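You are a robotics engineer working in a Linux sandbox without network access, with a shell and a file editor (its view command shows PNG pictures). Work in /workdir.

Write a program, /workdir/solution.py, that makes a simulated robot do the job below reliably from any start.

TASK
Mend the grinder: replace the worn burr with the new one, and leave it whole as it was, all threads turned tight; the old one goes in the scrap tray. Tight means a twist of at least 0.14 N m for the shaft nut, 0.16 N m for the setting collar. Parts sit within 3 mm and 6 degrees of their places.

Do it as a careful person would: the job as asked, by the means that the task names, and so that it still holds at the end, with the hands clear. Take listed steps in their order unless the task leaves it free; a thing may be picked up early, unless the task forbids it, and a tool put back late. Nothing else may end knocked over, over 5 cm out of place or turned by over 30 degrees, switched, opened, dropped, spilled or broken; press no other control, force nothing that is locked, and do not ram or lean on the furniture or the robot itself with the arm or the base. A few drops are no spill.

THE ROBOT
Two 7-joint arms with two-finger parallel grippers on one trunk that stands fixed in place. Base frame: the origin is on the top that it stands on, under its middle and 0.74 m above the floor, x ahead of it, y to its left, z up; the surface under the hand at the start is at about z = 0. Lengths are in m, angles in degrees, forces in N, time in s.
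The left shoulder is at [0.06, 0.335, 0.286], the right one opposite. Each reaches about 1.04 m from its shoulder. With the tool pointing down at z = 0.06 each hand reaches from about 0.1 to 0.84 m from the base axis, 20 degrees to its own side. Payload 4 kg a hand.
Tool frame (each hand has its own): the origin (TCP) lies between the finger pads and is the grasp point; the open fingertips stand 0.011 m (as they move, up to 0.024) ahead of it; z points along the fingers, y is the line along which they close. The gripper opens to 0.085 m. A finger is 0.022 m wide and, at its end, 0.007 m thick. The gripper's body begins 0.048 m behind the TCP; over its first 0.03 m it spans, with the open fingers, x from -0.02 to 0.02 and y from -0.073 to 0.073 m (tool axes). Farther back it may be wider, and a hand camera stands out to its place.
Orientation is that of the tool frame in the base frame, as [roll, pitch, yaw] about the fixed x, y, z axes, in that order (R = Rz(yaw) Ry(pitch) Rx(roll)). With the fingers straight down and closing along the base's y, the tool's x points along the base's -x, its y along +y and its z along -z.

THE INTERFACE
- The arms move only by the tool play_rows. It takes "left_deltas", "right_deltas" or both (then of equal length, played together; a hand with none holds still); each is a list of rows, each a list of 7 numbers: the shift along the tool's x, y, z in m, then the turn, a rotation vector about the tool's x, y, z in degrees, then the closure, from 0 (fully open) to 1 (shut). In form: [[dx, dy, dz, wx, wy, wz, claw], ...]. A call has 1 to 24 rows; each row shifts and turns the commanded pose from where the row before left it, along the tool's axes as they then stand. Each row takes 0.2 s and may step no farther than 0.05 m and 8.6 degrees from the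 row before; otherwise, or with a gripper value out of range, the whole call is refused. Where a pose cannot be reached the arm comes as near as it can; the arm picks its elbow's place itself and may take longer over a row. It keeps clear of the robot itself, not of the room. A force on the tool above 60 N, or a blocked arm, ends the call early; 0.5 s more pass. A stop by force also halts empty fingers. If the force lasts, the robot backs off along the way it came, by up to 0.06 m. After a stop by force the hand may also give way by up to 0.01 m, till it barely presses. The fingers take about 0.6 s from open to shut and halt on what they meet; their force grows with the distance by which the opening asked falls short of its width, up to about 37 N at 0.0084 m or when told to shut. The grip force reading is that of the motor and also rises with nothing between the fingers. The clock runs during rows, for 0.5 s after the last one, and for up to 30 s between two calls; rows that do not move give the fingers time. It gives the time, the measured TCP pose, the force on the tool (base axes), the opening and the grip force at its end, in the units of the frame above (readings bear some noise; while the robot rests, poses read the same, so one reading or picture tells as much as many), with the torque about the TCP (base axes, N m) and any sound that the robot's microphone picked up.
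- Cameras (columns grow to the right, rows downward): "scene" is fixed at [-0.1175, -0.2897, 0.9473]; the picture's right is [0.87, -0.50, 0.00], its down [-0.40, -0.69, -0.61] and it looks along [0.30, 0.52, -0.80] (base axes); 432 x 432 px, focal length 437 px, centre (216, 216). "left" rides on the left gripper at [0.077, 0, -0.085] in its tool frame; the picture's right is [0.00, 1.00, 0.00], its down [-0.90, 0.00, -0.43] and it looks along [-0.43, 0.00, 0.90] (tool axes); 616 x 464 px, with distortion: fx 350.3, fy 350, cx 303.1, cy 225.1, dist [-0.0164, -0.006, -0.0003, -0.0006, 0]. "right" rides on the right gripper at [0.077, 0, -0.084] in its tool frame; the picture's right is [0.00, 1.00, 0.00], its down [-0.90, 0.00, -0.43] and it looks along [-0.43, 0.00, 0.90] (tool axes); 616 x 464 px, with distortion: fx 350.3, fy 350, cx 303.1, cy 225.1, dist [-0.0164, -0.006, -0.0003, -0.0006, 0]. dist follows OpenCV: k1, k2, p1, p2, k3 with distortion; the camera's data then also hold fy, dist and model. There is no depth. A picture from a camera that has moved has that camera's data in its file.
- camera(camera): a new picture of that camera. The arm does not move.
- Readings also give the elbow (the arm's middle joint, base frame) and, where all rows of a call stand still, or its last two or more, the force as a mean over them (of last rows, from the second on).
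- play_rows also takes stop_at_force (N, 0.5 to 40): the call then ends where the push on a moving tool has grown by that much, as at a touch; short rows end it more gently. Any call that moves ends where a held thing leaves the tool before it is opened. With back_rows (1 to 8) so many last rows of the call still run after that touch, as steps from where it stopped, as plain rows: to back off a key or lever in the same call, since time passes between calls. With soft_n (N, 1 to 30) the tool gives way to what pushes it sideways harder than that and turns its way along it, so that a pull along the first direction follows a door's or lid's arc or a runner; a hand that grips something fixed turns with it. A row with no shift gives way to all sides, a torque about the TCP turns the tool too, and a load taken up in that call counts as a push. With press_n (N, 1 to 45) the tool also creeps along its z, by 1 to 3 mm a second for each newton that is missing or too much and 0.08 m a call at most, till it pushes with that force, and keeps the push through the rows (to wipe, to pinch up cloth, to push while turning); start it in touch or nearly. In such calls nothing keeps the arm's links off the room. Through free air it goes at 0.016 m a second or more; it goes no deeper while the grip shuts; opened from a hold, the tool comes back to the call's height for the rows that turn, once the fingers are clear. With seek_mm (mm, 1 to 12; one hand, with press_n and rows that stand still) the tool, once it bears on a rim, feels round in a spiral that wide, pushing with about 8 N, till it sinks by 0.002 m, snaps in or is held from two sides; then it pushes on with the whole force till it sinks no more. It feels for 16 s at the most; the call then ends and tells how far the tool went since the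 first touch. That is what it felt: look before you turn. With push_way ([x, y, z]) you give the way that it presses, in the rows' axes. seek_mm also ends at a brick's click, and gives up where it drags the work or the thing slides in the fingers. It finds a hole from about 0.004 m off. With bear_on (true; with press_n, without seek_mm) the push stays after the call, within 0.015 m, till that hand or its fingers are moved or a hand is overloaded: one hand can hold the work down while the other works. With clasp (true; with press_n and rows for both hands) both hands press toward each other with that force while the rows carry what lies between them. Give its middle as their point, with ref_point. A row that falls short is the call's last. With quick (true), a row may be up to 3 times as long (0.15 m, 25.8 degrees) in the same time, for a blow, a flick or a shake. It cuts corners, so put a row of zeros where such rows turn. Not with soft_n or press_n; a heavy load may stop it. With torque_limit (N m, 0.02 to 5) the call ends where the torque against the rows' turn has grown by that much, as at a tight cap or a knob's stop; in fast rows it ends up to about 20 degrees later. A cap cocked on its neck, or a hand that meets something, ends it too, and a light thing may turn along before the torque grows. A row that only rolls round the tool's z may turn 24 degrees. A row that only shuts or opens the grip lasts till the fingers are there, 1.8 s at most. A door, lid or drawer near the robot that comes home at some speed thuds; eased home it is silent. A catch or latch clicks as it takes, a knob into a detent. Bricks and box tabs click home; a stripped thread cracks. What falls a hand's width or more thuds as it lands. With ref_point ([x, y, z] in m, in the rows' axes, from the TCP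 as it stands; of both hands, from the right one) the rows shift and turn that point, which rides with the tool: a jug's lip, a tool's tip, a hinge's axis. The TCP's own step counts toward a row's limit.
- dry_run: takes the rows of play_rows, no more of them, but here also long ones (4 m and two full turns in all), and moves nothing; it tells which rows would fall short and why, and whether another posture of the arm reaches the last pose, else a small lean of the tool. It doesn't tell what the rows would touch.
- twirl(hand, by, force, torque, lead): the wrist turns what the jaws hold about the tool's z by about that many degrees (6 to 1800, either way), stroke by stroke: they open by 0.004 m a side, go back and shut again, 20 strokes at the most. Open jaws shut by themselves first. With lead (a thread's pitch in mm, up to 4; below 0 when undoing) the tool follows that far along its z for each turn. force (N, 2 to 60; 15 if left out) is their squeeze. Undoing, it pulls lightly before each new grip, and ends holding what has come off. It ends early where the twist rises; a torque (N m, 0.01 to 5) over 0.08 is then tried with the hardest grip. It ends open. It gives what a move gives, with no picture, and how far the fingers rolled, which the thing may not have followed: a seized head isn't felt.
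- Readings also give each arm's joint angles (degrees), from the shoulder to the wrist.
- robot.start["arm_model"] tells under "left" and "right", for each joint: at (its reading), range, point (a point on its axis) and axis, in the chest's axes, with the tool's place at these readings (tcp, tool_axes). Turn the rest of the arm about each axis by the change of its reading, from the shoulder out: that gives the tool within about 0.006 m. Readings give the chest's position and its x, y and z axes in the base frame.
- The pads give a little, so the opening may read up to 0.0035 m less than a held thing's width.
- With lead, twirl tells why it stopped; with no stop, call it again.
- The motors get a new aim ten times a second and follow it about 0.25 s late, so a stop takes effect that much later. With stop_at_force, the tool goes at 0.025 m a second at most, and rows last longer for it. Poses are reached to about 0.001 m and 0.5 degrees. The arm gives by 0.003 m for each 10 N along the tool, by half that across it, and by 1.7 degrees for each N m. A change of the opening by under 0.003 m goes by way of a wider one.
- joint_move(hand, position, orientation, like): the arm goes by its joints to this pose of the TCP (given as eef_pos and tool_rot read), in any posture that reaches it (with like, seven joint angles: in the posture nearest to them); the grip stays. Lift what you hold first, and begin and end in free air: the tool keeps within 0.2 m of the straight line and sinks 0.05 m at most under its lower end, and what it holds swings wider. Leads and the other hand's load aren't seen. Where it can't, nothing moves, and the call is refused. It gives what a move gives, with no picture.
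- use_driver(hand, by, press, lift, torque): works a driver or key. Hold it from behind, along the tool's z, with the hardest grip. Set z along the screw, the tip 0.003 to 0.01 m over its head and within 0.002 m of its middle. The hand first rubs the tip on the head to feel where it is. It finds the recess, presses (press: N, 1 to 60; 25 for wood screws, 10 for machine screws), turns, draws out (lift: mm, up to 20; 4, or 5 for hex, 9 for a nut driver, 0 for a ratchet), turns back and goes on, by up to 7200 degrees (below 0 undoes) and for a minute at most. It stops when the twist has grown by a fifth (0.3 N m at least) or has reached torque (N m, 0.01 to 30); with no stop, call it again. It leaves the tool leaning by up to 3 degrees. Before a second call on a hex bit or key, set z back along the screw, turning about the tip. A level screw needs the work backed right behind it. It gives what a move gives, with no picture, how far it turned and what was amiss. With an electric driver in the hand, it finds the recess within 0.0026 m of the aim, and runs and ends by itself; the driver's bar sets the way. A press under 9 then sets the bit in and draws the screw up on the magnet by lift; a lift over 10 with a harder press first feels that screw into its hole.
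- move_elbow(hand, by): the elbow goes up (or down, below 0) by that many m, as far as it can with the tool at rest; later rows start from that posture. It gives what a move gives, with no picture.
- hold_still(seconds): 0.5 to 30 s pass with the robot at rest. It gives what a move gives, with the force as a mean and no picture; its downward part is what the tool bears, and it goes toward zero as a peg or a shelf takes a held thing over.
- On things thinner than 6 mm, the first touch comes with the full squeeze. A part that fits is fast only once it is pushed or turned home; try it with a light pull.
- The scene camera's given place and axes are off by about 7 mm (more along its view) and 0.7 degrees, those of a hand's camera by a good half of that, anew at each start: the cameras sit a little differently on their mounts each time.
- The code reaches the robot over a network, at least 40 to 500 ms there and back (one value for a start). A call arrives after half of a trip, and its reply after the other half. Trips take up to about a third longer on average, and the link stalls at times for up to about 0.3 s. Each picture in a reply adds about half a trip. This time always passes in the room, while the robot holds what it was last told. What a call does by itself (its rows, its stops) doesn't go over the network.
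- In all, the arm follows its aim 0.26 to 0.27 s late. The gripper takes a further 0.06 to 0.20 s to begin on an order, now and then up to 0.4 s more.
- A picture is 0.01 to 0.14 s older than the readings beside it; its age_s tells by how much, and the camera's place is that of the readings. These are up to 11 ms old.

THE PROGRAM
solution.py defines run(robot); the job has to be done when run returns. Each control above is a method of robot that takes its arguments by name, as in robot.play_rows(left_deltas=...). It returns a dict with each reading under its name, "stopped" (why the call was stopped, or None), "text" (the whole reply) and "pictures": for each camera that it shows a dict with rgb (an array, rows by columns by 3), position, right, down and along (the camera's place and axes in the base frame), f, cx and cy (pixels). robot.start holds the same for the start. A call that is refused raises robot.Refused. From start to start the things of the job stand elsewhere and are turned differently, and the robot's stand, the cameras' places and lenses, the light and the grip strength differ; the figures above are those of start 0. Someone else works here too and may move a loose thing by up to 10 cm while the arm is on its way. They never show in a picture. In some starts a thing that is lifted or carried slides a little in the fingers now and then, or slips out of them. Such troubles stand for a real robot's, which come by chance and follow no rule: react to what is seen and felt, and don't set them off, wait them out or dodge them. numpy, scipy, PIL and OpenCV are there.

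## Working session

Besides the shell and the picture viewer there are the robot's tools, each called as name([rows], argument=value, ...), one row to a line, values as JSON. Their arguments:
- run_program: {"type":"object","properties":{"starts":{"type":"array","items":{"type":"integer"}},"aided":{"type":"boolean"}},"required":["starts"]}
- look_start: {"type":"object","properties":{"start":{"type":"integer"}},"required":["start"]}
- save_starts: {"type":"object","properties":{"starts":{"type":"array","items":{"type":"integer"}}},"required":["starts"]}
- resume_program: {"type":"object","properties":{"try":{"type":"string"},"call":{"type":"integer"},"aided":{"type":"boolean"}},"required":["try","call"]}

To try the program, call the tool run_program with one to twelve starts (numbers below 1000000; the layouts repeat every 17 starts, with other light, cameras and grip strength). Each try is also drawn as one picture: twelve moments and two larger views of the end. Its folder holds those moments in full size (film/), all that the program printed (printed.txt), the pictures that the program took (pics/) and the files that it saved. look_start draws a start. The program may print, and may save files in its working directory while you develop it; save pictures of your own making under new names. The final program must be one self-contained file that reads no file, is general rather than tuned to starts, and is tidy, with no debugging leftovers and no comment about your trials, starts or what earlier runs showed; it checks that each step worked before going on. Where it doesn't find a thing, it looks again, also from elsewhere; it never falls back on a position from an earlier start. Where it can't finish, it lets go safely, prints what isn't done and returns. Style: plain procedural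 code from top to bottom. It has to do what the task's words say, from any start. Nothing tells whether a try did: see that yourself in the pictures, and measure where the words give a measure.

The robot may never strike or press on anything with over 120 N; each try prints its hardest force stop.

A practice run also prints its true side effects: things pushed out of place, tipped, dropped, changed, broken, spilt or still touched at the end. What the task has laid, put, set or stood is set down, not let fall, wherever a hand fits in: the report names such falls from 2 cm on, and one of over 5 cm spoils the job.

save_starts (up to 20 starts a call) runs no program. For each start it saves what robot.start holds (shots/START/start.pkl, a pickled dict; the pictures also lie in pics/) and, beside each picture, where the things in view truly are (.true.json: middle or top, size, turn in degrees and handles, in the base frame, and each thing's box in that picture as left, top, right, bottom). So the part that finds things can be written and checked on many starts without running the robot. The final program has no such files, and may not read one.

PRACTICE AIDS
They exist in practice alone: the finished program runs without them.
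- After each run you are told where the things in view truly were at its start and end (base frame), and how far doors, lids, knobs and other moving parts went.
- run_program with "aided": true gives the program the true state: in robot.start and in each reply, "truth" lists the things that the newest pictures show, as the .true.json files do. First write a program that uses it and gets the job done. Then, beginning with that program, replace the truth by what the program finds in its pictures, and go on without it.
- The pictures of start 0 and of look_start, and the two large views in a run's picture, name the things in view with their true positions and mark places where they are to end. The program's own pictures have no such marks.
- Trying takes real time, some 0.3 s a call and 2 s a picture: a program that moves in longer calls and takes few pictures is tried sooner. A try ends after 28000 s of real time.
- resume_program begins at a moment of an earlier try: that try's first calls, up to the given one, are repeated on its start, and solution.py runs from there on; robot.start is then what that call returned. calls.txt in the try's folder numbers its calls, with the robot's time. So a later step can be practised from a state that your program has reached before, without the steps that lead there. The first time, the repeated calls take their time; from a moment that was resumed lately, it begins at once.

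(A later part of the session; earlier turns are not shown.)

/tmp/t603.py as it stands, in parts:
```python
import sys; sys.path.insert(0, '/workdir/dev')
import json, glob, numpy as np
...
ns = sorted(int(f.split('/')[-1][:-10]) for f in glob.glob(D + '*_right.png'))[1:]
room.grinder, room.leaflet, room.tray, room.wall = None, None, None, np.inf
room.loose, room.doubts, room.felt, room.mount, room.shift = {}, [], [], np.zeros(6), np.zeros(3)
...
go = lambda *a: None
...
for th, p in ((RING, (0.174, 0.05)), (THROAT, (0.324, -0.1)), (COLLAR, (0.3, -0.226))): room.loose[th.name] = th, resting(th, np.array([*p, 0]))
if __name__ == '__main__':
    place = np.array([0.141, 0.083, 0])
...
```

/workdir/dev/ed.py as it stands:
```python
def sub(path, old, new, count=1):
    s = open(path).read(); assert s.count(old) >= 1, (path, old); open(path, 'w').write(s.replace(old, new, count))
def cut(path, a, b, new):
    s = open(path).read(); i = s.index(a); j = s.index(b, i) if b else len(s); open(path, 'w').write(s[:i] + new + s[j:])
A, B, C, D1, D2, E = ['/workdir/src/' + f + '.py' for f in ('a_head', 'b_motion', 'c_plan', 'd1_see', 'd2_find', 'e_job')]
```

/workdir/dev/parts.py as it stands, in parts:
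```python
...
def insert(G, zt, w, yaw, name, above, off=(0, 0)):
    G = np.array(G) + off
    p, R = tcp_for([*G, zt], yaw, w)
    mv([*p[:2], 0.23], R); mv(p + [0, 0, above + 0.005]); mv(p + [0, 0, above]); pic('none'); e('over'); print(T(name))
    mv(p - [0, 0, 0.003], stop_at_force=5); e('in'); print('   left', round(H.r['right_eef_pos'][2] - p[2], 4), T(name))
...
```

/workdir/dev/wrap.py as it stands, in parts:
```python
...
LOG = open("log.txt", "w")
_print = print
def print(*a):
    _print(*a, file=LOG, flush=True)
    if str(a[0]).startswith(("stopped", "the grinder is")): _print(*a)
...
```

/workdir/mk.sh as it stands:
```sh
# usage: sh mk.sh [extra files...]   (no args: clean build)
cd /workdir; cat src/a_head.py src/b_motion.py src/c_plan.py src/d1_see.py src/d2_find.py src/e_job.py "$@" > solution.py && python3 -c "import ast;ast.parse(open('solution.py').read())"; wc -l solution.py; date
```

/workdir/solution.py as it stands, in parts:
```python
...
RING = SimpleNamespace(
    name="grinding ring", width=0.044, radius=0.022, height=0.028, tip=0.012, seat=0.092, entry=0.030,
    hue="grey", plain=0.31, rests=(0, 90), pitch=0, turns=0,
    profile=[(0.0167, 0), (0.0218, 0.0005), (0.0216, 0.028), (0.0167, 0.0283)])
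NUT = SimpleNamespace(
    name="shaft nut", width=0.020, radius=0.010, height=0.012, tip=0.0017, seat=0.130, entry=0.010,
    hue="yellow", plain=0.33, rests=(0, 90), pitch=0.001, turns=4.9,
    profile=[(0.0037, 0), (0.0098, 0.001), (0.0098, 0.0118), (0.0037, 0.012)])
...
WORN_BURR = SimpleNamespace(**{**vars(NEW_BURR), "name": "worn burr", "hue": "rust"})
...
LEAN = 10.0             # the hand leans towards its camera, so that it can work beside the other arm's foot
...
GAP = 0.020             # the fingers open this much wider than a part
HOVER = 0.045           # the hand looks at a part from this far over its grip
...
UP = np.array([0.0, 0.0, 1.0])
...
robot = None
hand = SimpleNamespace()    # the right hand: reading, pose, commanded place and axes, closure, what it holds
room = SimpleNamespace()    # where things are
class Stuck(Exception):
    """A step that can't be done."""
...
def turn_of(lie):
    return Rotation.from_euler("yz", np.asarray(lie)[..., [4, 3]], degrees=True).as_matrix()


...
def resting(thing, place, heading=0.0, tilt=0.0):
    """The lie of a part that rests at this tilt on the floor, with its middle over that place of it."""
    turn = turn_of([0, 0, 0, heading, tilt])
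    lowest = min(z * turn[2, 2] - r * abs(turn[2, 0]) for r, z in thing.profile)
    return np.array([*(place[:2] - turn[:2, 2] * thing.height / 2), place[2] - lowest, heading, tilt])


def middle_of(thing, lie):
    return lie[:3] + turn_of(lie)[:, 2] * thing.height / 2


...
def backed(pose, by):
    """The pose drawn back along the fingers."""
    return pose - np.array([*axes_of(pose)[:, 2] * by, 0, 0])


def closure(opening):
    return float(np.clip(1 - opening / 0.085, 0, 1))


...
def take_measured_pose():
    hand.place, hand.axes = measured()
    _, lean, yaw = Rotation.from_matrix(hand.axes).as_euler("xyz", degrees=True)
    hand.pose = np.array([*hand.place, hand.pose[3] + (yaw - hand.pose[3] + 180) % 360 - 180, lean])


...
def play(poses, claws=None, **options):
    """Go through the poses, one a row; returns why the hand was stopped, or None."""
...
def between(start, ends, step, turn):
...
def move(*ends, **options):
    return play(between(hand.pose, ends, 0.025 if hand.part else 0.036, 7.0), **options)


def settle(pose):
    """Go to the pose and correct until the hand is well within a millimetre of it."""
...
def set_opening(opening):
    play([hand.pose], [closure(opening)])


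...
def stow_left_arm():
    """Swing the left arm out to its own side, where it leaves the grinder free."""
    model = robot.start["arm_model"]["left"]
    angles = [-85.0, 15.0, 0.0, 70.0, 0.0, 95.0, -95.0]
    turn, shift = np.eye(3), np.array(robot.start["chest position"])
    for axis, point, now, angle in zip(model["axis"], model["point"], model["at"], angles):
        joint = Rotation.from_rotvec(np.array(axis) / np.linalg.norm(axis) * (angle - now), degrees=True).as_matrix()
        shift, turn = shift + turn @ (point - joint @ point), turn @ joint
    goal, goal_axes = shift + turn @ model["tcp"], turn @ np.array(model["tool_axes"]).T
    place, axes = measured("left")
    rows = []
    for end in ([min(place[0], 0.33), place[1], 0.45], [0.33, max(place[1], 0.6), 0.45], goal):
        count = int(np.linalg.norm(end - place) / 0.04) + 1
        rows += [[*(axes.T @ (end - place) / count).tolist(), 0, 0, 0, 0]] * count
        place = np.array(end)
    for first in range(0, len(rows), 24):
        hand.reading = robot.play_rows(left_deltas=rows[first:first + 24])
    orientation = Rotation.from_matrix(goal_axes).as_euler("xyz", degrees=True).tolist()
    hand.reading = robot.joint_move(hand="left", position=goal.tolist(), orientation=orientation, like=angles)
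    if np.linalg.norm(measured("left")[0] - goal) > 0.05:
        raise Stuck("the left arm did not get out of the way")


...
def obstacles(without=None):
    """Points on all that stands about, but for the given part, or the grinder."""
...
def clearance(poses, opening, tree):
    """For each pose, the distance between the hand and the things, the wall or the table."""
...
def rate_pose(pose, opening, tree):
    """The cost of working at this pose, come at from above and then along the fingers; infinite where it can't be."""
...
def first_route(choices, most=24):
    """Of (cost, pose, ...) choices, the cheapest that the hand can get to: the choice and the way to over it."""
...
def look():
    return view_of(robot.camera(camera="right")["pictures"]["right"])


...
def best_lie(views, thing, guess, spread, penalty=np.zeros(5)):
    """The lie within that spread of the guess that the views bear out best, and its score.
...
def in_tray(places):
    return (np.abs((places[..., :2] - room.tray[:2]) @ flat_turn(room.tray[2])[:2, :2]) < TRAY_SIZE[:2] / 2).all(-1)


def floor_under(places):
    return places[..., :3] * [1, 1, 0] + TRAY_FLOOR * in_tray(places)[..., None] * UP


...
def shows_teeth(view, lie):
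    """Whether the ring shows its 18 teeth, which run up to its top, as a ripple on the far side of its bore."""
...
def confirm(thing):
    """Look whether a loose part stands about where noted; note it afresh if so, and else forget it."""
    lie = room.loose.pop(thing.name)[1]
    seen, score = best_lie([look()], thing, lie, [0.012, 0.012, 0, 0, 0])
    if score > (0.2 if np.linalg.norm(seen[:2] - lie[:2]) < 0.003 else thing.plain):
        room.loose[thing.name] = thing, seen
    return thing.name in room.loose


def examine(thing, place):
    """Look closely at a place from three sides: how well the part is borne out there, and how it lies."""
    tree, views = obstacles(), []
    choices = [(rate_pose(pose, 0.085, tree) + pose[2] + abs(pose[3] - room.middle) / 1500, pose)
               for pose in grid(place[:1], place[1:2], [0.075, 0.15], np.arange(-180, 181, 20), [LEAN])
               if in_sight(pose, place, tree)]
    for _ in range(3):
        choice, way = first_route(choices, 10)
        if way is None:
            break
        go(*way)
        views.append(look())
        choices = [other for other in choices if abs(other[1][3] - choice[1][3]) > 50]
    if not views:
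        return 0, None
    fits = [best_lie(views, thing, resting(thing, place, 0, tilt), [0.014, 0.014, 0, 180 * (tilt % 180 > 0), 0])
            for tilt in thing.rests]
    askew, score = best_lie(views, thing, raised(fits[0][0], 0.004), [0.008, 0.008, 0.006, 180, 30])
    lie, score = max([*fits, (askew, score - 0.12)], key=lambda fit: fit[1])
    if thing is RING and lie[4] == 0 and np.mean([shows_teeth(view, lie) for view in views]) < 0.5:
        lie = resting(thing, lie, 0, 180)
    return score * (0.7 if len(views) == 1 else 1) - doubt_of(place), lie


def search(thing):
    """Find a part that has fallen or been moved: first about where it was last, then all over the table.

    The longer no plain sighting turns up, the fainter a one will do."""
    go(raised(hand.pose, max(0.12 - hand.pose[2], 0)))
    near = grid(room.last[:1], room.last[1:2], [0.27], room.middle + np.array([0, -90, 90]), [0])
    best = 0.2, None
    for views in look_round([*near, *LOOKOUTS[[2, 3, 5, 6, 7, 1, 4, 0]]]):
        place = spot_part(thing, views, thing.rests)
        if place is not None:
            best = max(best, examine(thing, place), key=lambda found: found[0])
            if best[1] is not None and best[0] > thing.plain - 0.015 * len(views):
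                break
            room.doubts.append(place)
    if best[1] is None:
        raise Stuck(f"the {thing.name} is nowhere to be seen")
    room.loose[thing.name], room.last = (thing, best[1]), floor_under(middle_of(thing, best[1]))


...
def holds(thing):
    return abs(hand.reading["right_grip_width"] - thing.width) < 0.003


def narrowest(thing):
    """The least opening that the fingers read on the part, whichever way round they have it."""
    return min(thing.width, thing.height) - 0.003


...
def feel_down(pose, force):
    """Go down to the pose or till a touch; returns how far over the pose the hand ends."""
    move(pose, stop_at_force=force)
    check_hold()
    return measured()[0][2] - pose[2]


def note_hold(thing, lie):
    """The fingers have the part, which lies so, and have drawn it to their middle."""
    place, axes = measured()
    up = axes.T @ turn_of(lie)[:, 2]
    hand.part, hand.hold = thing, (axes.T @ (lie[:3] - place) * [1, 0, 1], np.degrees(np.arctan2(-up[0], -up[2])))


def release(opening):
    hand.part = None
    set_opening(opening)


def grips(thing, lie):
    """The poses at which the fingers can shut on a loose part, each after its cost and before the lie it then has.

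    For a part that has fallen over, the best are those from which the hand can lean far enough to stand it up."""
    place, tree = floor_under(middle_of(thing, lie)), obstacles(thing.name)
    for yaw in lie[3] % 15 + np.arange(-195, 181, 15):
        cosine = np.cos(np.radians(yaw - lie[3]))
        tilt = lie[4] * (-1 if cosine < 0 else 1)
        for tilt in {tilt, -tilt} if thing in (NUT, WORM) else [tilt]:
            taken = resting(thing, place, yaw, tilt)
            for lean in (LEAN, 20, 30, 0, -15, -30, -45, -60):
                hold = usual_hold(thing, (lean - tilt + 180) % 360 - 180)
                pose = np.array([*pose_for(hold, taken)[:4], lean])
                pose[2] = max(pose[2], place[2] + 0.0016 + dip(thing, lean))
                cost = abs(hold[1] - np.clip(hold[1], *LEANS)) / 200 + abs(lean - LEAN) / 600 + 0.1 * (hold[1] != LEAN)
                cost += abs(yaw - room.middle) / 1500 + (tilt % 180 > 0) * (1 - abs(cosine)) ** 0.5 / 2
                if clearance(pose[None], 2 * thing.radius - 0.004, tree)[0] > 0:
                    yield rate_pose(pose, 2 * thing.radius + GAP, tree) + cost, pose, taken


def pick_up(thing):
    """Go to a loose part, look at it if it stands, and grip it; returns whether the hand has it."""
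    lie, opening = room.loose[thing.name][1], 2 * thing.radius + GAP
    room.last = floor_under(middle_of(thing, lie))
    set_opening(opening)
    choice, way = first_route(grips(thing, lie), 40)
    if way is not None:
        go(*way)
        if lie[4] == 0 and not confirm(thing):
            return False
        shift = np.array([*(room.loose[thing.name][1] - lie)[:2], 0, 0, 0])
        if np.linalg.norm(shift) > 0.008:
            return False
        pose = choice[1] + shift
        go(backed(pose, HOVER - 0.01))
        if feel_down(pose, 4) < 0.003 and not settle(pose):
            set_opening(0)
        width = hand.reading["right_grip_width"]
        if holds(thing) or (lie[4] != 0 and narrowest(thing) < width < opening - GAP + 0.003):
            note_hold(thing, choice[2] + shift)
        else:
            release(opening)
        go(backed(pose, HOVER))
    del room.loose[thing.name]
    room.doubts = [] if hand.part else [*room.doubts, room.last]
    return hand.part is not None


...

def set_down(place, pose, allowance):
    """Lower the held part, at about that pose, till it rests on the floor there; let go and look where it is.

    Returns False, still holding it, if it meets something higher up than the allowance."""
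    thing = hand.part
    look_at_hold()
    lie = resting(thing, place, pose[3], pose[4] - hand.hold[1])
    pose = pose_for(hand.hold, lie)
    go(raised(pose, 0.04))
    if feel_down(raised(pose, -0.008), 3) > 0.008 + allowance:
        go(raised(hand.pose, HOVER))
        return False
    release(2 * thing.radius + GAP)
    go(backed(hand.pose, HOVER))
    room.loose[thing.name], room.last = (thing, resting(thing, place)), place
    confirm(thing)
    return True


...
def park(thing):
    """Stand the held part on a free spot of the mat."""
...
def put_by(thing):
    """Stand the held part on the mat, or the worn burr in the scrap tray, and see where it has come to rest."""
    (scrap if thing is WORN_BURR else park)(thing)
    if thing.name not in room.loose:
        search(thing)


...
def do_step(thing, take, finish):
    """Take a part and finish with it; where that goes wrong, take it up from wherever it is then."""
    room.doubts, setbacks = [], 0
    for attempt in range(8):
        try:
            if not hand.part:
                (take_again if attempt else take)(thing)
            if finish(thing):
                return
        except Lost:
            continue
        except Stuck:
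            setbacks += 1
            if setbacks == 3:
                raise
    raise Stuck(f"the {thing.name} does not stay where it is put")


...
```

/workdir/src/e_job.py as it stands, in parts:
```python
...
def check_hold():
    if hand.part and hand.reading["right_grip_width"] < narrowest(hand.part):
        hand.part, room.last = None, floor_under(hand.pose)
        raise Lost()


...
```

```bash
cd /workdir && cat > /tmp/e1.py <<'EOF'
import sys; sys.path.insert(0, '/workdir/dev')
from ed import *
sub(E, 'def grips(thing, lie):', 'def grips(thing, lie, opening):')
sub(E, 'yield rate_pose(pose, 2 * thing.radius + GAP, tree) + cost, pose, taken', 'yield rate_pose(pose, opening, tree) + cost, pose, taken')
cut(E, 'def pick_up(thing):', 'def set_down(', '''def plan_grip(thing):
    """Open the fingers for a loose part, less wide where it lies close to something; the grip and the way to it."""
    for opening in (2 * thing.radius + GAP, 2 * thing.radius + GAP / 2):
        set_opening(opening)
        choice, way = first_route(grips(thing, room.loose[thing.name][1], opening), 40)
        if way is not None:
            break
    return choice, way


def pick_up(thing, choice, way):
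    """Go to a loose part, look at it if it stands, and grip it; returns whether the hand has it."""
    lie, opening = room.loose[thing.name][1], hand.reading["right_grip_width"]
    room.last = floor_under(middle_of(thing, lie))
    if way is not None:
        go(*way)
        if lie[4] == 0 and not confirm(thing):
            return False
        shift = np.array([*(room.loose[thing.name][1] - lie)[:2], 0, 0, 0])
        if np.linalg.norm(shift) > 0.008:
            return False
        pose = choice[1] + shift
        go(backed(pose, HOVER - 0.01))
        if feel_down(pose, 4) < 0.003 and not settle(pose):
            set_opening(0)
        width = hand.reading["right_grip_width"]
        if holds(thing) or (lie[4] != 0 and narrowest(thing) < width < 2 * thing.radius + 0.003):
            note_hold(thing, choice[2] + shift)
        else:
            release(opening)
        go(backed(pose, HOVER))
    del room.loose[thing.name]
    room.doubts = [] if hand.part else [*room.doubts, room.last]
    return hand.part is not None


def make_room(thing):
    """Stand the parts that hem this one in farther off."""
    middle = middle_of(*room.loose[thing.name])
    for other, lie in list(room.loose.values()):
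        if other not in (thing, WORN_BURR) and np.linalg.norm(middle_of(other, lie) - middle) < 0.09:
            choice, way = plan_grip(other)
            if way is not None and pick_up(other, choice, way):
                put_by(other)


def fetch(thing):
    """Take up a loose part by its sides; one that has fallen over is first stood up again."""
    for _ in range(12):
        if thing.name not in room.loose:
            search(thing)
        upright = room.loose[thing.name][1][4] == 0
        choice, way = plan_grip(thing)
        if way is None:
            make_room(thing)
            choice, way = plan_grip(thing)
        if pick_up(thing, choice, way):
            if upright:
                return
            park(thing)
            room.loose.pop(thing.name, None)
    raise Stuck(f"the {thing.name} could not be picked up")


''')
sub(E, '''    room.loose[thing.name], room.last = (thing, resting(thing, place)), place
''', '''    room.loose[thing.name] = thing, resting(thing, place, pose[3])
    room.last, room.laid = place, turn_of(lie)[:, 2]
''')
sub(E, '''        try:
            if not hand.part:
                (take_again''', '''        try:
            if hand.part not in (None, thing):
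                put_by(hand.part)
            if not hand.part:
                (take_again''')
sub(E, '''room.grinder, room.leaflet, room.tray, room.wall = None, None, None, np.inf''', '''room.grinder, room.leaflet, room.tray, room.wall, room.laid = None, None, None, np.inf, UP''')
sub(D2, '''    lie = room.loose.pop(thing.name)[1]
    seen, score = best_lie([look()], thing, lie, [0.012, 0.012, 0, 0, 0])
    if score > (0.2 if np.linalg.norm(seen[:2] - lie[:2]) < 0.003 else thing.plain):
''', '''    lie, view = room.loose.pop(thing.name)[1], look()
    seen, score = best_lie([view], thing, lie, [0.012, 0.012, 0, 0, 0])
    needed = 0.2 if np.linalg.norm(seen[:2] - lie[:2]) < 0.003 else thing.plain
    if score > needed and (thing is not RING or shows_teeth(view, seen)):
''')
sub(D2, '''    """Look closely at a place from three sides: how well the part is borne out there, and how it lies."""
''', '''    """Look closely at a place from three sides: how well the part is borne out there, and how it lies.

    The ring's outline is the same from both ends: standing, its teeth tell them apart; lying, how it was laid."""
''')
sub(D2, '''        lie = resting(thing, lie, 0, 180)
''', '''        lie = resting(thing, lie, 0, 180)
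    if thing is RING and lie[4] == 90 and turn_of(lie)[:, 2] @ room.laid < -0.3:
        lie = resting(thing, floor_under(middle_of(thing, lie)), lie[3] + 180, 90)
''')
sub(D2, 'raise Stuck(f"the {thing.name} is nowhere to be seen")\n    room.loose', 'raise Stuck(f"the {thing.name} is nowhere to be seen, or not to be got at")\n    room.loose')
EOF
python3 /tmp/e1.py && sh mk.sh && awk 'length > 120' solution.py && cat > /tmp/t603b.py <<'EOF'
exec(open('/tmp/t603.py').read().replace("if __name__ == '__main__':", "if False:"))
place = np.array([0.141, 0.083, 0]); lie = resting(NUT, place); room.loose[NUT.name] = NUT, lie
for o in (0.04, 0.03):
    g = sorted(grips(NUT, lie, o), key=lambda c: c[0]); print(o, [(round(c[0], 2), c[1][3:].round().tolist()) for c in g if c[0] < 9])
g = sorted(grips(RING, room.loose[RING.name][1], 0.064), key=lambda c: c[0]); print('ring', [(round(c[0], 2), c[1][3:].round().tolist()) for c in g if c[0] < 9][:8])
EOF
python3 /tmp/t603b.py
```

```text
1277 solution.py
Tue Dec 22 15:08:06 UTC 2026
[9, 13, 17, 21, 24, 36, 40, 43, 58, 64, 135, 140] [0.06340751 0.22918254] [ 0.17 -0.08 66.  ] [  0.185   0.315 -16.5  ] 0.445
0.23780526142417102 [0.06302385 0.22989489]
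0.04 [(np.float64(0.32), [-60.0, 30.0]), (np.float64(0.47), [120.0, -30.0])]
0.03 []
ring [(np.float64(0.01), [-75.0, 10.0]), (np.float64(0.05), [-90.0, 10.0]), (np.float64(0.12), [-75.0, 20.0]), (np.float64(0.13), [-105.0, 10.0]), (np.float64(0.13), [-75.0, 30.0]), (np.float64(0.15), [-90.0, 20.0]), (np.float64(0.16), [-60.0, 10.0]), (np.float64(0.16), [-60.0, 20.0])]
```

```bash
cd /workdir && cat > dev/t_room.py <<'EOF'


# ---- test: narrow grips, making room, ring flips
MODE = []
_plan_grip = plan_grip
FAKED = set()
def plan_grip(thing):
    if MODE[0] == 0:
        opening = 2 * thing.radius + GAP / 2; set_opening(opening)
        return first_route(grips(thing, room.loose[thing.name][1], opening), 40)
    if MODE[0] == 1 and traceback.extract_stack()[-2].name == "fetch" and thing.name not in FAKED:
        FAKED.add(thing.name); _print("FAKE no way", thing.name, {k: np.round(v[1][:2], 3).tolist() for k, v in room.loose.items()}, file=LOG); return None, None
    r = _plan_grip(thing); _print("    >> plan_grip", thing.name, r[1] is not None, hand.reading["right_grip_width"], file=LOG); return r
_make_room = make_room
def make_room(thing):
    _print("MAKE ROOM", thing.name, file=LOG); _make_room(thing); _print("MADE ROOM", {k: np.round(v[1][:2], 3).tolist() for k, v in room.loose.items()}, file=LOG)
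_go2 = go
def go(*ends):
    caller = traceback.extract_stack()[-2].name
    if MODE[0] == 2 and hand.part is RING and caller in ("park", "travel") and (caller, "r") not in FAKED:
        poses = between(hand.pose, ends, 0.025, 7.0)
        for k, p in enumerate(poses):
            tilted = p + [0, 0, 0, 0, -55 if caller == "park" else 50]
            if np.linalg.norm(p[:2] - room.grinder) > 0.13 and p[2] > 0.085 and clearance(tilted[None], 0.085, obstacles())[0] > 0.01 and not in_tray(p):
                FAKED.add((caller, "r"))
                if k: play(poses[:k])
                move(tilted); play([tilted] * 6, [closure(0.056)] * 6); move(np.array([*hand.pose[:4], LEAN])); set_opening(0); robot.hold_still(seconds=0.5)
                _print("DROP ring", caller, np.round(p[:3], 3), "off axis 0.13", file=LOG); take_measured_pose(); check_hold()
    _go2(*ends)
_run2 = run
def run(r):
    import zlib
    g = r.start["right_eef_pos"]
    MODE.append(MODES.get(round(g[0], 4), [0, 1, 2, 2, 1, 2][zlib.crc32(r.start["pictures"]["scene"]["rgb"].tobytes()) % 6]))
    _print("MODE", MODE[0], g, file=LOG); _run2(r)
MODES = {}
EOF
sed -i 's/_print("MODE"/__import__("builtins").print("mode", MODE[0]); _print("MODE"/' dev/t_room.py
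python3 - <<'EOF'
import json
print(json.load(open('/workdir/runs/042_start603/pics/000_right.json'))['position'])
EOF
grep -n "def run" -A6 src/e_job.py | head -3; python3 - <<'EOF'
s = open('/workdir/dev/t_room.py').read()
import json
p = json.load(open('/workdir/runs/042_start603/pics/000_right.json'))['position']
s = s.replace('g = r.start["right_eef_pos"]', 'g = np.array(r.start["pictures"]["right"]["position"]); dark = r.start["pictures"]["scene"]["rgb"].mean()')
from PIL import Image; import numpy as np
m = np.array(Image.open('/workdir/runs/042_start603/pics/000_scene.png').convert('RGB')).mean()
s = s.replace('MODE.append(MODES.get(round(g[0], 4), [0, 1, 2, 2, 1, 2][zlib.crc32(r.start["pictures"]["scene"]["rgb"].tobytes()) % 6]))', f'MODE.append(3 if np.abs(g - {p}).max() < 0.0005 and abs(dark - {m:.2f}) < 1.5 else [0, 1, 2, 2, 1, 2][zlib.crc32(r.start["pictures"]["scene"]["rgb"].tobytes()) % 6])')
open('/workdir/dev/t_room.py', 'w').write(s)
EOF
sed -i 's/< 0.09:\n            choice/XX/' src/e_job.py; sh mk.sh dev/wrap.py dev/t_room.py; sed -i 's/- middle) < 0.09:/- middle) < (0.115 if MODE[0] == 1 else 0.09):/' solution.py; grep -n "0.115 if" solution.py
```

```text
[0.2944, 0.0522, 0.4555]
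428:def run(the_robot):
429-    global robot
430-    robot = the_robot
1369 solution.py
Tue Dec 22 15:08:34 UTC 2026
938:        if other not in (thing, WORN_BURR) and np.linalg.norm(middle_of(other, lie) - middle) < (0.115 if MODE[0] == 1 else 0.09):
```

run_program(starts=[603,541,542,543,544,545,546,547,548,549,550,551], aided=true)

```text
start 603: the program ran to its end; ended at 1363 s after 604 calls; force stops 0; side effects: none; picture: runs/043_start603/film.png
truly, at the start (base frame, m): new burr middle [0.024, 0.129, 0.013], turned -97.0 degrees; bean throat middle [0.064, 0.23, 0.137], turned -90.0 degrees; setting collar middle [0.064, 0.23, 0.112], turned -90.0 degrees; scrap top [0.17, -0.079, 0.004], turned -114.0 degrees; grinder leaflet middle [0.283, 0.288, 0.133], turned -106.0 degrees; scrap tray middle [0.17, -0.079, 0.014], turned -114.0 degrees
truly, at the end (base frame, m): new burr middle [0.064, 0.23, 0.105], turned 167.0 degrees; feed worm middle [0.064, 0.229, 0.124], turned -95.0 degrees; grinding ring middle [0.064, 0.23, 0.106], turned -87.0 degrees; bean throat middle [0.063, 0.23, 0.137], turned -88.0 degrees; shaft nut middle [0.064, 0.23, 0.136], turned -99.0 degrees; setting collar middle [0.064, 0.23, 0.112], turned -114.0 degrees; worn burr middle [0.17, -0.079, 0.017], turned 157.0 degrees; scrap top [0.17, -0.079, 0.004], turned -114.0 degrees; grinder leaflet middle [0.283, 0.288, 0.133], turned -106.0 degrees; scrap tray middle [0.17, -0.079, 0.014], turned -114.0 degrees
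mode 3
the grinder is mended

start 541: the program ran to its end; ended at 946 s after 435 calls; force stops 0; side effects: none; picture: runs/043_start541/film.png
truly, at the start (base frame, m): new burr middle [0.119, 0.033, 0.013], turned -62.0 degrees; feed worm middle [0.164, 0.18, 0.124], turned -90.0 degrees; bean throat middle [0.164, 0.18, 0.137], turned -90.0 degrees; shaft nut middle [0.164, 0.18, 0.136], turned -90.0 degrees; setting collar middle [0.164, 0.18, 0.112], turned -90.0 degrees; scrap top [0.212, -0.139, 0.004], turned -132.0 degrees; grinder leaflet middle [0.419, 0.223, 0.133], turned -91.0 degrees
truly, at the end (base frame, m): new burr middle [0.164, 0.179, 0.105], turned -85.0 degrees; feed worm middle [0.164, 0.181, 0.124], turned -91.0 degrees; grinding ring middle [0.164, 0.18, 0.106], turned -170.0 degrees; bean throat middle [0.164, 0.179, 0.137], turned -90.0 degrees; shaft nut middle [0.164, 0.18, 0.136], turned -60.0 degrees; setting collar middle [0.164, 0.18, 0.112], turned -143.0 degrees; worn burr middle [0.212, -0.14, 0.017], turned -97.0 degrees; scrap top [0.212, -0.139, 0.004], turned -132.0 degrees; grinder leaflet middle [0.419, 0.223, 0.133], turned -91.0 degrees; scrap tray middle [0.212, -0.139, 0.014], turned -132.0 degrees
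mode 2
the grinder is mended

start 542: the program ran to its end; ended at 1123 s after 512 calls; force stops 0; side effects: none; picture: runs/043_start542/film.png
truly, at the start (base frame, m): new burr middle [0.042, 0.145, 0.013], turned -67.0 degrees; bean throat middle [0.164, 0.23, 0.137], turned -90.0 degrees; shaft nut middle [0.164, 0.23, 0.136], turned -90.0 degrees; setting collar middle [0.164, 0.23, 0.112], turned -90.0 degrees; scrap top [0.177, -0.057, 0.004], turned -79.0 degrees; grinder leaflet middle [0.357, 0.322, 0.133], turned -88.0 degrees; scrap tray middle [0.177, -0.057, 0.014], turned -79.0 degrees
truly, at the end (base frame, m): new burr middle [0.164, 0.23, 0.105], turned -56.0 degrees; feed worm middle [0.165, 0.23, 0.124], turned -94.0 degrees; grinding ring middle [0.164, 0.23, 0.106], turned -139.0 degrees; bean throat middle [0.164, 0.23, 0.137], turned -91.0 degrees; shaft nut middle [0.164, 0.23, 0.136], turned -58.0 degrees; setting collar middle [0.164, 0.23, 0.112], turned -139.0 degrees; worn burr middle [0.176, -0.058, 0.017], turned -77.0 degrees; scrap top [0.177, -0.057, 0.004], turned -79.0 degrees; grinder leaflet middle [0.357, 0.322, 0.133], turned -88.0 degrees; scrap tray middle [0.177, -0.057, 0.014], turned -79.0 degrees
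mode 2
the grinder is mended

start 543: the program ran to its end; ended at 1202 s after 598 calls; force stops 0; side effects: none; picture: runs/043_start543/film.png
truly, at the start (base frame, m): new burr middle [0.144, 0.127, 0.013], turned -94.0 degrees; feed worm middle [0.164, 0.23, 0.124], turned -90.0 degrees; grinding ring middle [0.164, 0.23, 0.106], turned -90.0 degrees; bean throat middle [0.164, 0.23, 0.137], turned -90.0 degrees; shaft nut middle [0.164, 0.23, 0.136], turned -90.0 degrees; setting collar middle [0.164, 0.23, 0.112], turned -90.0 degrees; worn burr middle [0.164, 0.23, 0.105], turned -90.0 degrees; scrap top [0.158, -0.065, 0.004], turned -99.0 degrees; grinder leaflet middle [0.405, 0.279, 0.133], turned -91.0 degrees; scrap tray middle [0.158, -0.065, 0.014], turned -99.0 degrees
truly, at the end (base frame, m): new burr middle [0.164, 0.23, 0.105], turned -73.0 degrees; feed worm middle [0.164, 0.23, 0.124], turned -91.0 degrees; grinding ring middle [0.164, 0.23, 0.106], turned 131.0 degrees; bean throat middle [0.164, 0.231, 0.137], turned -91.0 degrees; shaft nut middle [0.164, 0.23, 0.136], turned -61.0 degrees; setting collar middle [0.164, 0.23, 0.112], turned -140.0 degrees; worn burr middle [0.155, -0.07, 0.017], turned -96.0 degrees; scrap top [0.155, -0.065, 0.004], turned -98.0 degrees; grinder leaflet middle [0.408, 0.28, 0.133], turned -90.0 degrees; scrap tray middle [0.155, -0.065, 0.014], turned -98.0 degrees
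mode 2
the grinder is mended

start 544: the program ran to its end; ended at 1456 s after 624 calls; force stops 0; side effects: none; picture: runs/043_start544/film.png
truly, at the start (base frame, m): new burr middle [0.043, 0.11, 0.013], turned -110.0 degrees; bean throat middle [0.164, 0.23, 0.137], turned -90.0 degrees; shaft nut middle [0.164, 0.23, 0.136], turned -90.0 degrees; setting collar middle [0.164, 0.23, 0.112], turned -90.0 degrees; scrap top [0.197, -0.072, 0.004], turned -87.0 degrees; grinder leaflet middle [0.358, 0.356, 0.133], turned -80.0 degrees; scrap tray middle [0.197, -0.072, 0.014], turned -87.0 degrees
truly, at the end (base frame, m): new burr middle [0.164, 0.23, 0.105], turned -117.0 degrees; feed worm middle [0.164, 0.23, 0.124], turned -94.0 degrees; grinding ring middle [0.164, 0.229, 0.106], turned 132.0 degrees; bean throat middle [0.164, 0.229, 0.137], turned -146.0 degrees; shaft nut middle [0.164, 0.23, 0.136], turned 45.0 degrees; setting collar middle [0.164, 0.23, 0.112], turned -142.0 degrees; worn burr middle [0.198, -0.07, 0.017], turned -82.0 degrees; scrap top [0.197, -0.072, 0.004], turned -87.0 degrees; grinder leaflet middle [0.358, 0.356, 0.133], turned -80.0 degrees; scrap tray middle [0.197, -0.072, 0.014], turned -87.0 degrees
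mode 2
the grinder is mended

start 545: the program ran to its end; ended at 1415 s after 616 calls; force stops 0; side effects: none; picture: runs/043_start545/film.png
truly, at the start (base frame, m): new burr middle [0.23, 0.115, 0.013], turned -119.0 degrees; bean throat middle [0.164, 0.23, 0.137], turned -90.0 degrees; setting collar middle [0.164, 0.23, 0.112], turned -90.0 degrees; scrap top [0.148, -0.095, 0.004], turned -72.0 degrees; grinder leaflet middle [0.399, 0.31, 0.133], turned -95.0 degrees; scrap tray middle [0.148, -0.095, 0.014], turned -72.0 degrees
truly, at the end (base frame, m): new burr middle [0.164, 0.23, 0.105], turned -113.0 degrees; feed worm middle [0.164, 0.23, 0.124], turned -83.0 degrees; grinding ring middle [0.164, 0.23, 0.106], turned 115.0 degrees; bean throat middle [0.164, 0.229, 0.137], turned -93.0 degrees; shaft nut middle [0.164, 0.23, 0.136], turned -57.0 degrees; setting collar middle [0.164, 0.23, 0.112], turned -30.0 degrees; worn burr middle [0.149, -0.094, 0.017], turned -67.0 degrees; scrap top [0.148, -0.095, 0.004], turned -72.0 degrees; grinder leaflet middle [0.399, 0.31, 0.133], turned -95.0 degrees; scrap tray middle [0.148, -0.095, 0.014], turned -72.0 degrees
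mode 2
the grinder is mended

start 546: the program ran to its end; ended at 1074 s after 462 calls; force stops 0; side effects: none; picture: runs/043_start546/film.png
truly, at the start (base frame, m): new burr middle [0.079, 0.109, 0.013], turned -105.0 degrees; bean throat middle [0.114, 0.23, 0.137], turned -90.0 degrees; shaft nut middle [0.114, 0.23, 0.136], turned -90.0 degrees; setting collar middle [0.114, 0.23, 0.112], turned -90.0 degrees; scrap top [0.165, -0.077, 0.004], turned -68.0 degrees; grinder leaflet middle [0.335, 0.285, 0.133], turned -105.0 degrees; scrap tray middle [0.165, -0.077, 0.014], turned -68.0 degrees
truly, at the end (base frame, m): new burr middle [0.114, 0.23, 0.105], turned -107.0 degrees; feed worm middle [0.114, 0.23, 0.124], turned -111.0 degrees; grinding ring middle [0.114, 0.23, 0.106], turned -118.0 degrees; bean throat middle [0.114, 0.231, 0.137], turned -93.0 degrees; shaft nut middle [0.114, 0.23, 0.136], turned -156.0 degrees; setting collar middle [0.114, 0.23, 0.112], turned -117.0 degrees; worn burr middle [0.164, -0.077, 0.017], turned -45.0 degrees; scrap top [0.165, -0.077, 0.004], turned -68.0 degrees; grinder leaflet middle [0.335, 0.285, 0.133], turned -105.0 degrees; scrap tray middle [0.165, -0.077, 0.014], turned -68.0 degrees
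mode 2
the grinder is mended

start 547: the program ran to its end; ended at 1038 s after 469 calls; force stops 0; side effects: none; picture: runs/043_start547/film.png
truly, at the start (base frame, m): new burr middle [0.013, 0.126, 0.013], turned -56.0 degrees; bean throat middle [0.164, 0.23, 0.137], turned -90.0 degrees; shaft nut middle [0.164, 0.23, 0.136], turned -90.0 degrees; setting collar middle [0.164, 0.23, 0.112], turned -90.0 degrees; scrap top [0.202, -0.097, 0.004], turned -73.0 degrees; grinder leaflet middle [0.442, 0.279, 0.133], turned -90.0 degrees; scrap tray middle [0.202, -0.097, 0.014], turned -73.0 degrees
truly, at the end (base frame, m): new burr middle [0.163, 0.23, 0.105], turned -64.0 degrees; feed worm middle [0.164, 0.23, 0.124], turned -90.0 degrees; grinding ring middle [0.163, 0.23, 0.106], turned -90.0 degrees; bean throat middle [0.165, 0.23, 0.137], turned -115.0 degrees; shaft nut middle [0.164, 0.23, 0.136], turned -60.0 degrees; setting collar middle [0.164, 0.23, 0.112], turned -34.0 degrees; worn burr middle [0.202, -0.095, 0.017], turned -67.0 degrees; scrap top [0.202, -0.096, 0.004], turned -73.0 degrees; grinder leaflet middle [0.442, 0.279, 0.133], turned -90.0 degrees; scrap tray middle [0.202, -0.096, 0.014], turned -73.0 degrees
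mode 1
the grinder is mended

start 548: the program ran to its end; ended at 1054 s after 497 calls; force stops 0; side effects: none; picture: runs/043_start548/film.png
truly, at the start (base frame, m): new burr middle [0.113, 0.025, 0.013], turned -100.0 degrees; bean throat middle [0.064, 0.13, 0.137], turned -90.0 degrees; shaft nut middle [0.064, 0.13, 0.136], turned -90.0 degrees; setting collar middle [0.064, 0.13, 0.112], turned -90.0 degrees; scrap top [0.21, -0.096, 0.004], turned -98.0 degrees; grinder leaflet middle [0.33, 0.249, 0.133], turned -86.0 degrees; scrap tray middle [0.21, -0.096, 0.014], turned -98.0 degrees
truly, at the end (base frame, m): new burr middle [0.064, 0.129, 0.105], turned -124.0 degrees; feed worm middle [0.063, 0.13, 0.124], turned -93.0 degrees; grinding ring middle [0.064, 0.13, 0.106], turned -92.0 degrees; bean throat middle [0.064, 0.13, 0.137], turned -92.0 degrees; shaft nut middle [0.064, 0.13, 0.136], turned -34.0 degrees; setting collar middle [0.064, 0.13, 0.112], turned -32.0 degrees; worn burr middle [0.21, -0.096, 0.017], turned -96.0 degrees; scrap top [0.21, -0.096, 0.004], turned -98.0 degrees; grinder leaflet middle [0.33, 0.249, 0.133], turned -86.0 degrees; scrap tray middle [0.21, -0.096, 0.014], turned -98.0 degrees
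mode 1
the grinder is mended

start 549: the program ran to its end; ended at 1234 s after 557 calls; force stops 0; side effects: none; picture: runs/043_start549/film.png
truly, at the start (base frame, m): new burr middle [0.154, 0.078, 0.013], turned -98.0 degrees; bean throat middle [0.114, 0.18, 0.137], turned -90.0 degrees; shaft nut middle [0.114, 0.18, 0.136], turned -90.0 degrees; setting collar middle [0.114, 0.18, 0.112], turned -90.0 degrees; scrap top [0.194, -0.092, 0.004], turned -103.0 degrees; grinder leaflet middle [0.326, 0.255, 0.133], turned -83.0 degrees; scrap tray middle [0.194, -0.092, 0.014], turned -103.0 degrees
truly, at the end (base frame, m): new burr middle [0.114, 0.181, 0.105], turned -91.0 degrees; feed worm middle [0.115, 0.18, 0.124], turned -90.0 degrees; grinding ring middle [0.114, 0.18, 0.106], turned -93.0 degrees; bean throat middle [0.114, 0.181, 0.137], turned -94.0 degrees; shaft nut middle [0.114, 0.18, 0.136], turned 84.0 degrees; setting collar middle [0.114, 0.18, 0.112], turned 72.0 degrees; worn burr middle [0.195, -0.089, 0.017], turned -95.0 degrees; scrap top [0.194, -0.092, 0.004], turned -103.0 degrees; grinder leaflet middle [0.326, 0.255, 0.133], turned -83.0 degrees; scrap tray middle [0.194, -0.092, 0.014], turned -103.0 degrees
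mode 0
the grinder is mended

start 550: the program ran to its end; ended at 1044 s after 459 calls; force stops 0; side effects: none; picture: runs/043_start550/film.png
truly, at the start (base frame, m): bean throat middle [0.164, 0.23, 0.137], turned -90.0 degrees; setting collar middle [0.164, 0.23, 0.112], turned -90.0 degrees; scrap top [0.159, -0.108, 0.004], turned -102.0 degrees; grinder leaflet middle [0.338, 0.264, 0.133], turned -86.0 degrees; scrap tray middle [0.159, -0.108, 0.014], turned -102.0 degrees
truly, at the end (base frame, m): new burr middle [0.164, 0.23, 0.105], turned -75.0 degrees; feed worm middle [0.164, 0.229, 0.124], turned -74.0 degrees; grinding ring middle [0.164, 0.229, 0.106], turned -91.0 degrees; bean throat middle [0.164, 0.23, 0.137], turned -91.0 degrees; shaft nut middle [0.164, 0.23, 0.136], turned -64.0 degrees; setting collar middle [0.164, 0.23, 0.112], turned 71.0 degrees; worn burr middle [0.159, -0.107, 0.017], turned -81.0 degrees; scrap top [0.159, -0.108, 0.004], turned -102.0 degrees; grinder leaflet middle [0.338, 0.264, 0.133], turned -86.0 degrees; scrap tray middle [0.159, -0.108, 0.014], turned -102.0 degrees
mode 0
the grinder is mended

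start 551: the program ran to its end; ended at 1804 s after 937 calls; force stops 0; side effects: none; picture: runs/043_start551/film.png
truly, at the start (base frame, m): new burr middle [0.073, -0.071, 0.013], turned -88.0 degrees; bean throat middle [0.064, 0.13, 0.137], turned -90.0 degrees; shaft nut middle [0.064, 0.13, 0.136], turned -90.0 degrees; setting collar middle [0.064, 0.13, 0.112], turned -90.0 degrees; scrap top [0.176, -0.193, 0.004], turned -77.0 degrees; grinder leaflet middle [0.237, 0.134, 0.133], turned -88.0 degrees
truly, at the end (base frame, m): new burr middle [0.065, -0.095, 0.013], turned -103.0 degrees; feed worm middle [0.064, 0.13, 0.124], turned -90.0 degrees; grinding ring middle [0.359, -0.424, 0.022], turned -63.0 degrees; shaft nut middle [0.064, 0.13, 0.136], turned -90.0 degrees; worn burr middle [0.064, 0.13, 0.105], turned -90.0 degrees; scrap top [0.176, -0.193, 0.004], turned -77.0 degrees; scrap tray middle [0.176, -0.193, 0.014], turned -77.0 degrees
mode 2
stopped: no room to stand the grinding ring
```

```bash
cd /workdir; python3 dev/rec.py '043*' | cut -c1-1100; grep -h -A0 -E "MAKE ROOM|MADE ROOM|plan_grip.*False" runs/043_start603/log.txt runs/043_start547/log.txt runs/043_start548/log.txt | cut -c1-260
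```

```text
#### 043_start541
ring DROP z0.1 r0.13: [OK t0/0 e0 .61/.16/.62] grip(l10 w44) picked set->t0
   dry fails 0
#### 043_start542
ring DROP z0.091 r0.13: [OK t0/0 e1 .62/.13/.62] grip(l10 w44) picked set->t0
ring DROP z0.101 r0.13: [OK t0/0 e0 .63/.13/.63] grip(l10 w44) picked shaft0.0
   dry fails 0
#### 043_start543
ring DROP z0.102 r0.13: [OK t-30/31 e1 .21/.19/.47] grip(l-15 w44) picked set->t0 [OK t0/0 e0 .61/.13/.62] grip(l10 w44) picked set->t0
ring DROP z0.09 r0.13: [OK t180/180 e0 .56/.12/.57] grip(l20 w43) picked unseen set->t90 [OK t90/90 e1 .12/.36/.18] grip(l30 w44) picked set->t0 [OK t0/0 e0 .59/.14/.59] grip(l10 w43) picked shaft0.0
   dry fails 0
#### 043_start544
ring DROP z0.091 r0.13: [OK t90/90 e0 .16/.37/.21] grip(l20 w44) picked unseen set->t180 [OK t180/180 e0 .57/.13/.59] grip(l30 w43) picked unseen set->t90 [OK t90/90 e0 .16/.39/.21] grip(l20 w44) picked set->t0 [OK t0/0 e0 .63/.14/.64] grip(l10 w44) picked set->t0
ring DROP z0.101 r0.13: [OK t0/0 e0 .58/.14/.62] grip(l10 w44) picked shaft0.0
throat: [OK t0/0 e0 .53/.20/.16/.18/.55] grip(l10 w54) picked shaft0.0
   dry fails 0
#### 043_start545
ring DROP z0.102 r0.13: [OK t0/0 e1 .66/.16/.66] grip(l10 w44) picked set->t0
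ring DROP z0.101 r0.13: [OK t90/90 e0 .15/.43/.20] grip(l10 w43) picked unseen set->t180 [OK t180/180 e0 .63/.15/.64] grip(l30 w44) picked unseen set->t90 [OK t90/90 e0 .18/.45/.22] grip(l0 w44) picked set->t0 [OK t0/0 e1 .67/.16/.67] grip(l10 w44) picked shaft0.0
   dry fails 0
#### 043_start546
   dry fails 1
#### 043_start547
throat: [OK t0/0 e1 .55/.22/.16/.18/.54] grip(l10 w53) picked shaft0.0
   dry fails 0
#### 043_start548
   dry fails 0
#### 043_start549
nut SLIP: [OK t0/0 e0 .67/.21/.67] grip(l10 w20) picked set->t0
nut SLIP: [OK t90/90 e0 .27/.42/.28] grip(l10 w20) picked set->t180 [OK t0/180 e0 .67/.20/.67] grip(l20 w20) picked set->t180 grip(l10 w19) picked shaft0.0
   dry fails 0
#### 043_start550
worm: [OK t0/0 e1 .42/.19/.43] grip(l10 w22) picked shaft0.0
   dry fails 0
#### 043_start551
ring DROP z0.141 r0.13: [OK t90/90 e0 .12/.41/.16] grip(l10 w43) picked unseen set->t90 [OK t90/90 e0 .21/.43/.25] grip(l20 w44) picked unseen set->t90 [OK t90/90 e0 .21/.43/.26] grip(l20 w43) picked unseen set->t90 [OK t90/90 e0 .20/.45/.25] grip(l20 w43) picked unseen set->t90 [OK t90/90 e1 .20/.44/.26] grip(l20 w43) picked unseen set->t90 [OK t90/90 e0 .21/.43/.26] grip(l20 w43) picked unseen set->t90 [OK t90/90 e2 .20/.29/.25] [OK t90/90 e1 .20/.44/.26] grip(l20 w43) picked unseen set->t90 [OK t90/90 e1 .20/.44/.25] grip(l20 w43) picked unseen set->t90 [OK t90/90 e0 .20/.44/.26] grip(l20 w43) picked unseen set->t90 [OK t90/90 e1 .20/.29/.26] [OK t90/90 e1 .21/.43/.25] grip(l20 w43) picked unseen set->t90 [OK t90/90 e1 .22/.46/.25] grip(l20 w43) picked unseen set->t90 [OK t90/90 e0 .21/.44/.26] grip(l20 w43) picked unseen set->t90 !! the grinding ring could not be picked up ([0.199, -0.398, 0.022], 90) [OK t90/90 e1 .21/.42/.26] grip(l20 w43) picked unseen set->t90 [OK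 t90/90 e1 .21/.44/.26] grip(l20 w43) picked unseen set->t90 [OK t90/90 e1 .21/.44/.26] grip(l20 w43) picked unsee
   dry fails 9
#### 043_start603
burr SLIP: [OK t0/0 e0 .52/.15/.15/.54] grip(l10 w19) picked set->t0
burr: [OK t0/0 e0 .47/.12/.10/.48] grip(l10 w19) picked shaft0.0
   dry fails 0
MAKE ROOM new burr
--
MADE ROOM {'new burr': [0.012, 0.127], 'bean throat': [0.176, 0.076], 'setting collar': [0.273, 0.101], 'grinding ring': [0.35, -0.026], 'shaft nut': [0.222, 0.151], 'worn burr': [0.202, -0.095], 'feed worm': [0.101, 0.126]}
--
MAKE ROOM feed worm
--
MADE ROOM {'setting collar': [0.273, 0.101], 'grinding ring': [0.35, -0.026], 'shaft nut': [0.222, 0.151], 'worn burr': [0.202, -0.095], 'feed worm': [0.101, 0.126]}
--
MAKE ROOM shaft nut
--
MADE ROOM {'grinding ring': [0.35, -0.026], 'shaft nut': [0.222, 0.151], 'worn burr': [0.202, -0.095], 'setting collar': [0.25, 0.075]}
--
MAKE ROOM grinding ring
MADE ROOM {'grinding ring': [0.35, -0.026], 'worn burr': [0.202, -0.095], 'setting collar': [0.25, 0.075]}
--
MAKE ROOM setting collar
MADE ROOM {'worn burr': [0.202, -0.095], 'setting collar': [0.25, 0.075]}
--
MAKE ROOM bean throat
MADE ROOM {'worn burr': [0.202, -0.095], 'bean throat': [0.123, 0.078]}
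--
MAKE ROOM new burr
--
MADE ROOM {'new burr': [0.112, 0.025], 'setting collar': [0.276, -0.275], 'feed worm': [0.25, -0.4], 'worn burr': [0.21, -0.096], 'bean throat': [0.175, 0.099], 'grinding ring': [0.1, -0.049], 'shaft nut': [0.2, 0.025]}
--
MAKE ROOM feed worm
MADE ROOM {'setting collar': [0.276, -0.275], 'feed worm': [0.25, -0.4], 'worn burr': [0.21, -0.096], 'bean throat': [0.175, 0.099], 'grinding ring': [0.1, -0.049], 'shaft nut': [0.2, 0.025]}
--
MAKE ROOM shaft nut
--
MADE ROOM {'setting collar': [0.276, -0.275], 'worn burr': [0.21, -0.096], 'grinding ring': [0.1, -0.049], 'shaft nut': [0.2, 0.025], 'bean throat': [0.175, 0.1]}
--
MAKE ROOM grinding ring
MADE ROOM {'setting collar': [0.276, -0.275], 'worn burr': [0.21, -0.096], 'grinding ring': [0.1, -0.049], 'bean throat': [0.175, 0.1]}
--
MAKE ROOM setting collar
MADE ROOM {'setting collar': [0.276, -0.275], 'worn burr': [0.21, -0.096], 'bean throat': [0.175, 0.1]}
--
MAKE ROOM bean throat
MADE ROOM {'worn burr': [0.21, -0.096], 'bean throat': [0.175, 0.1]}
```

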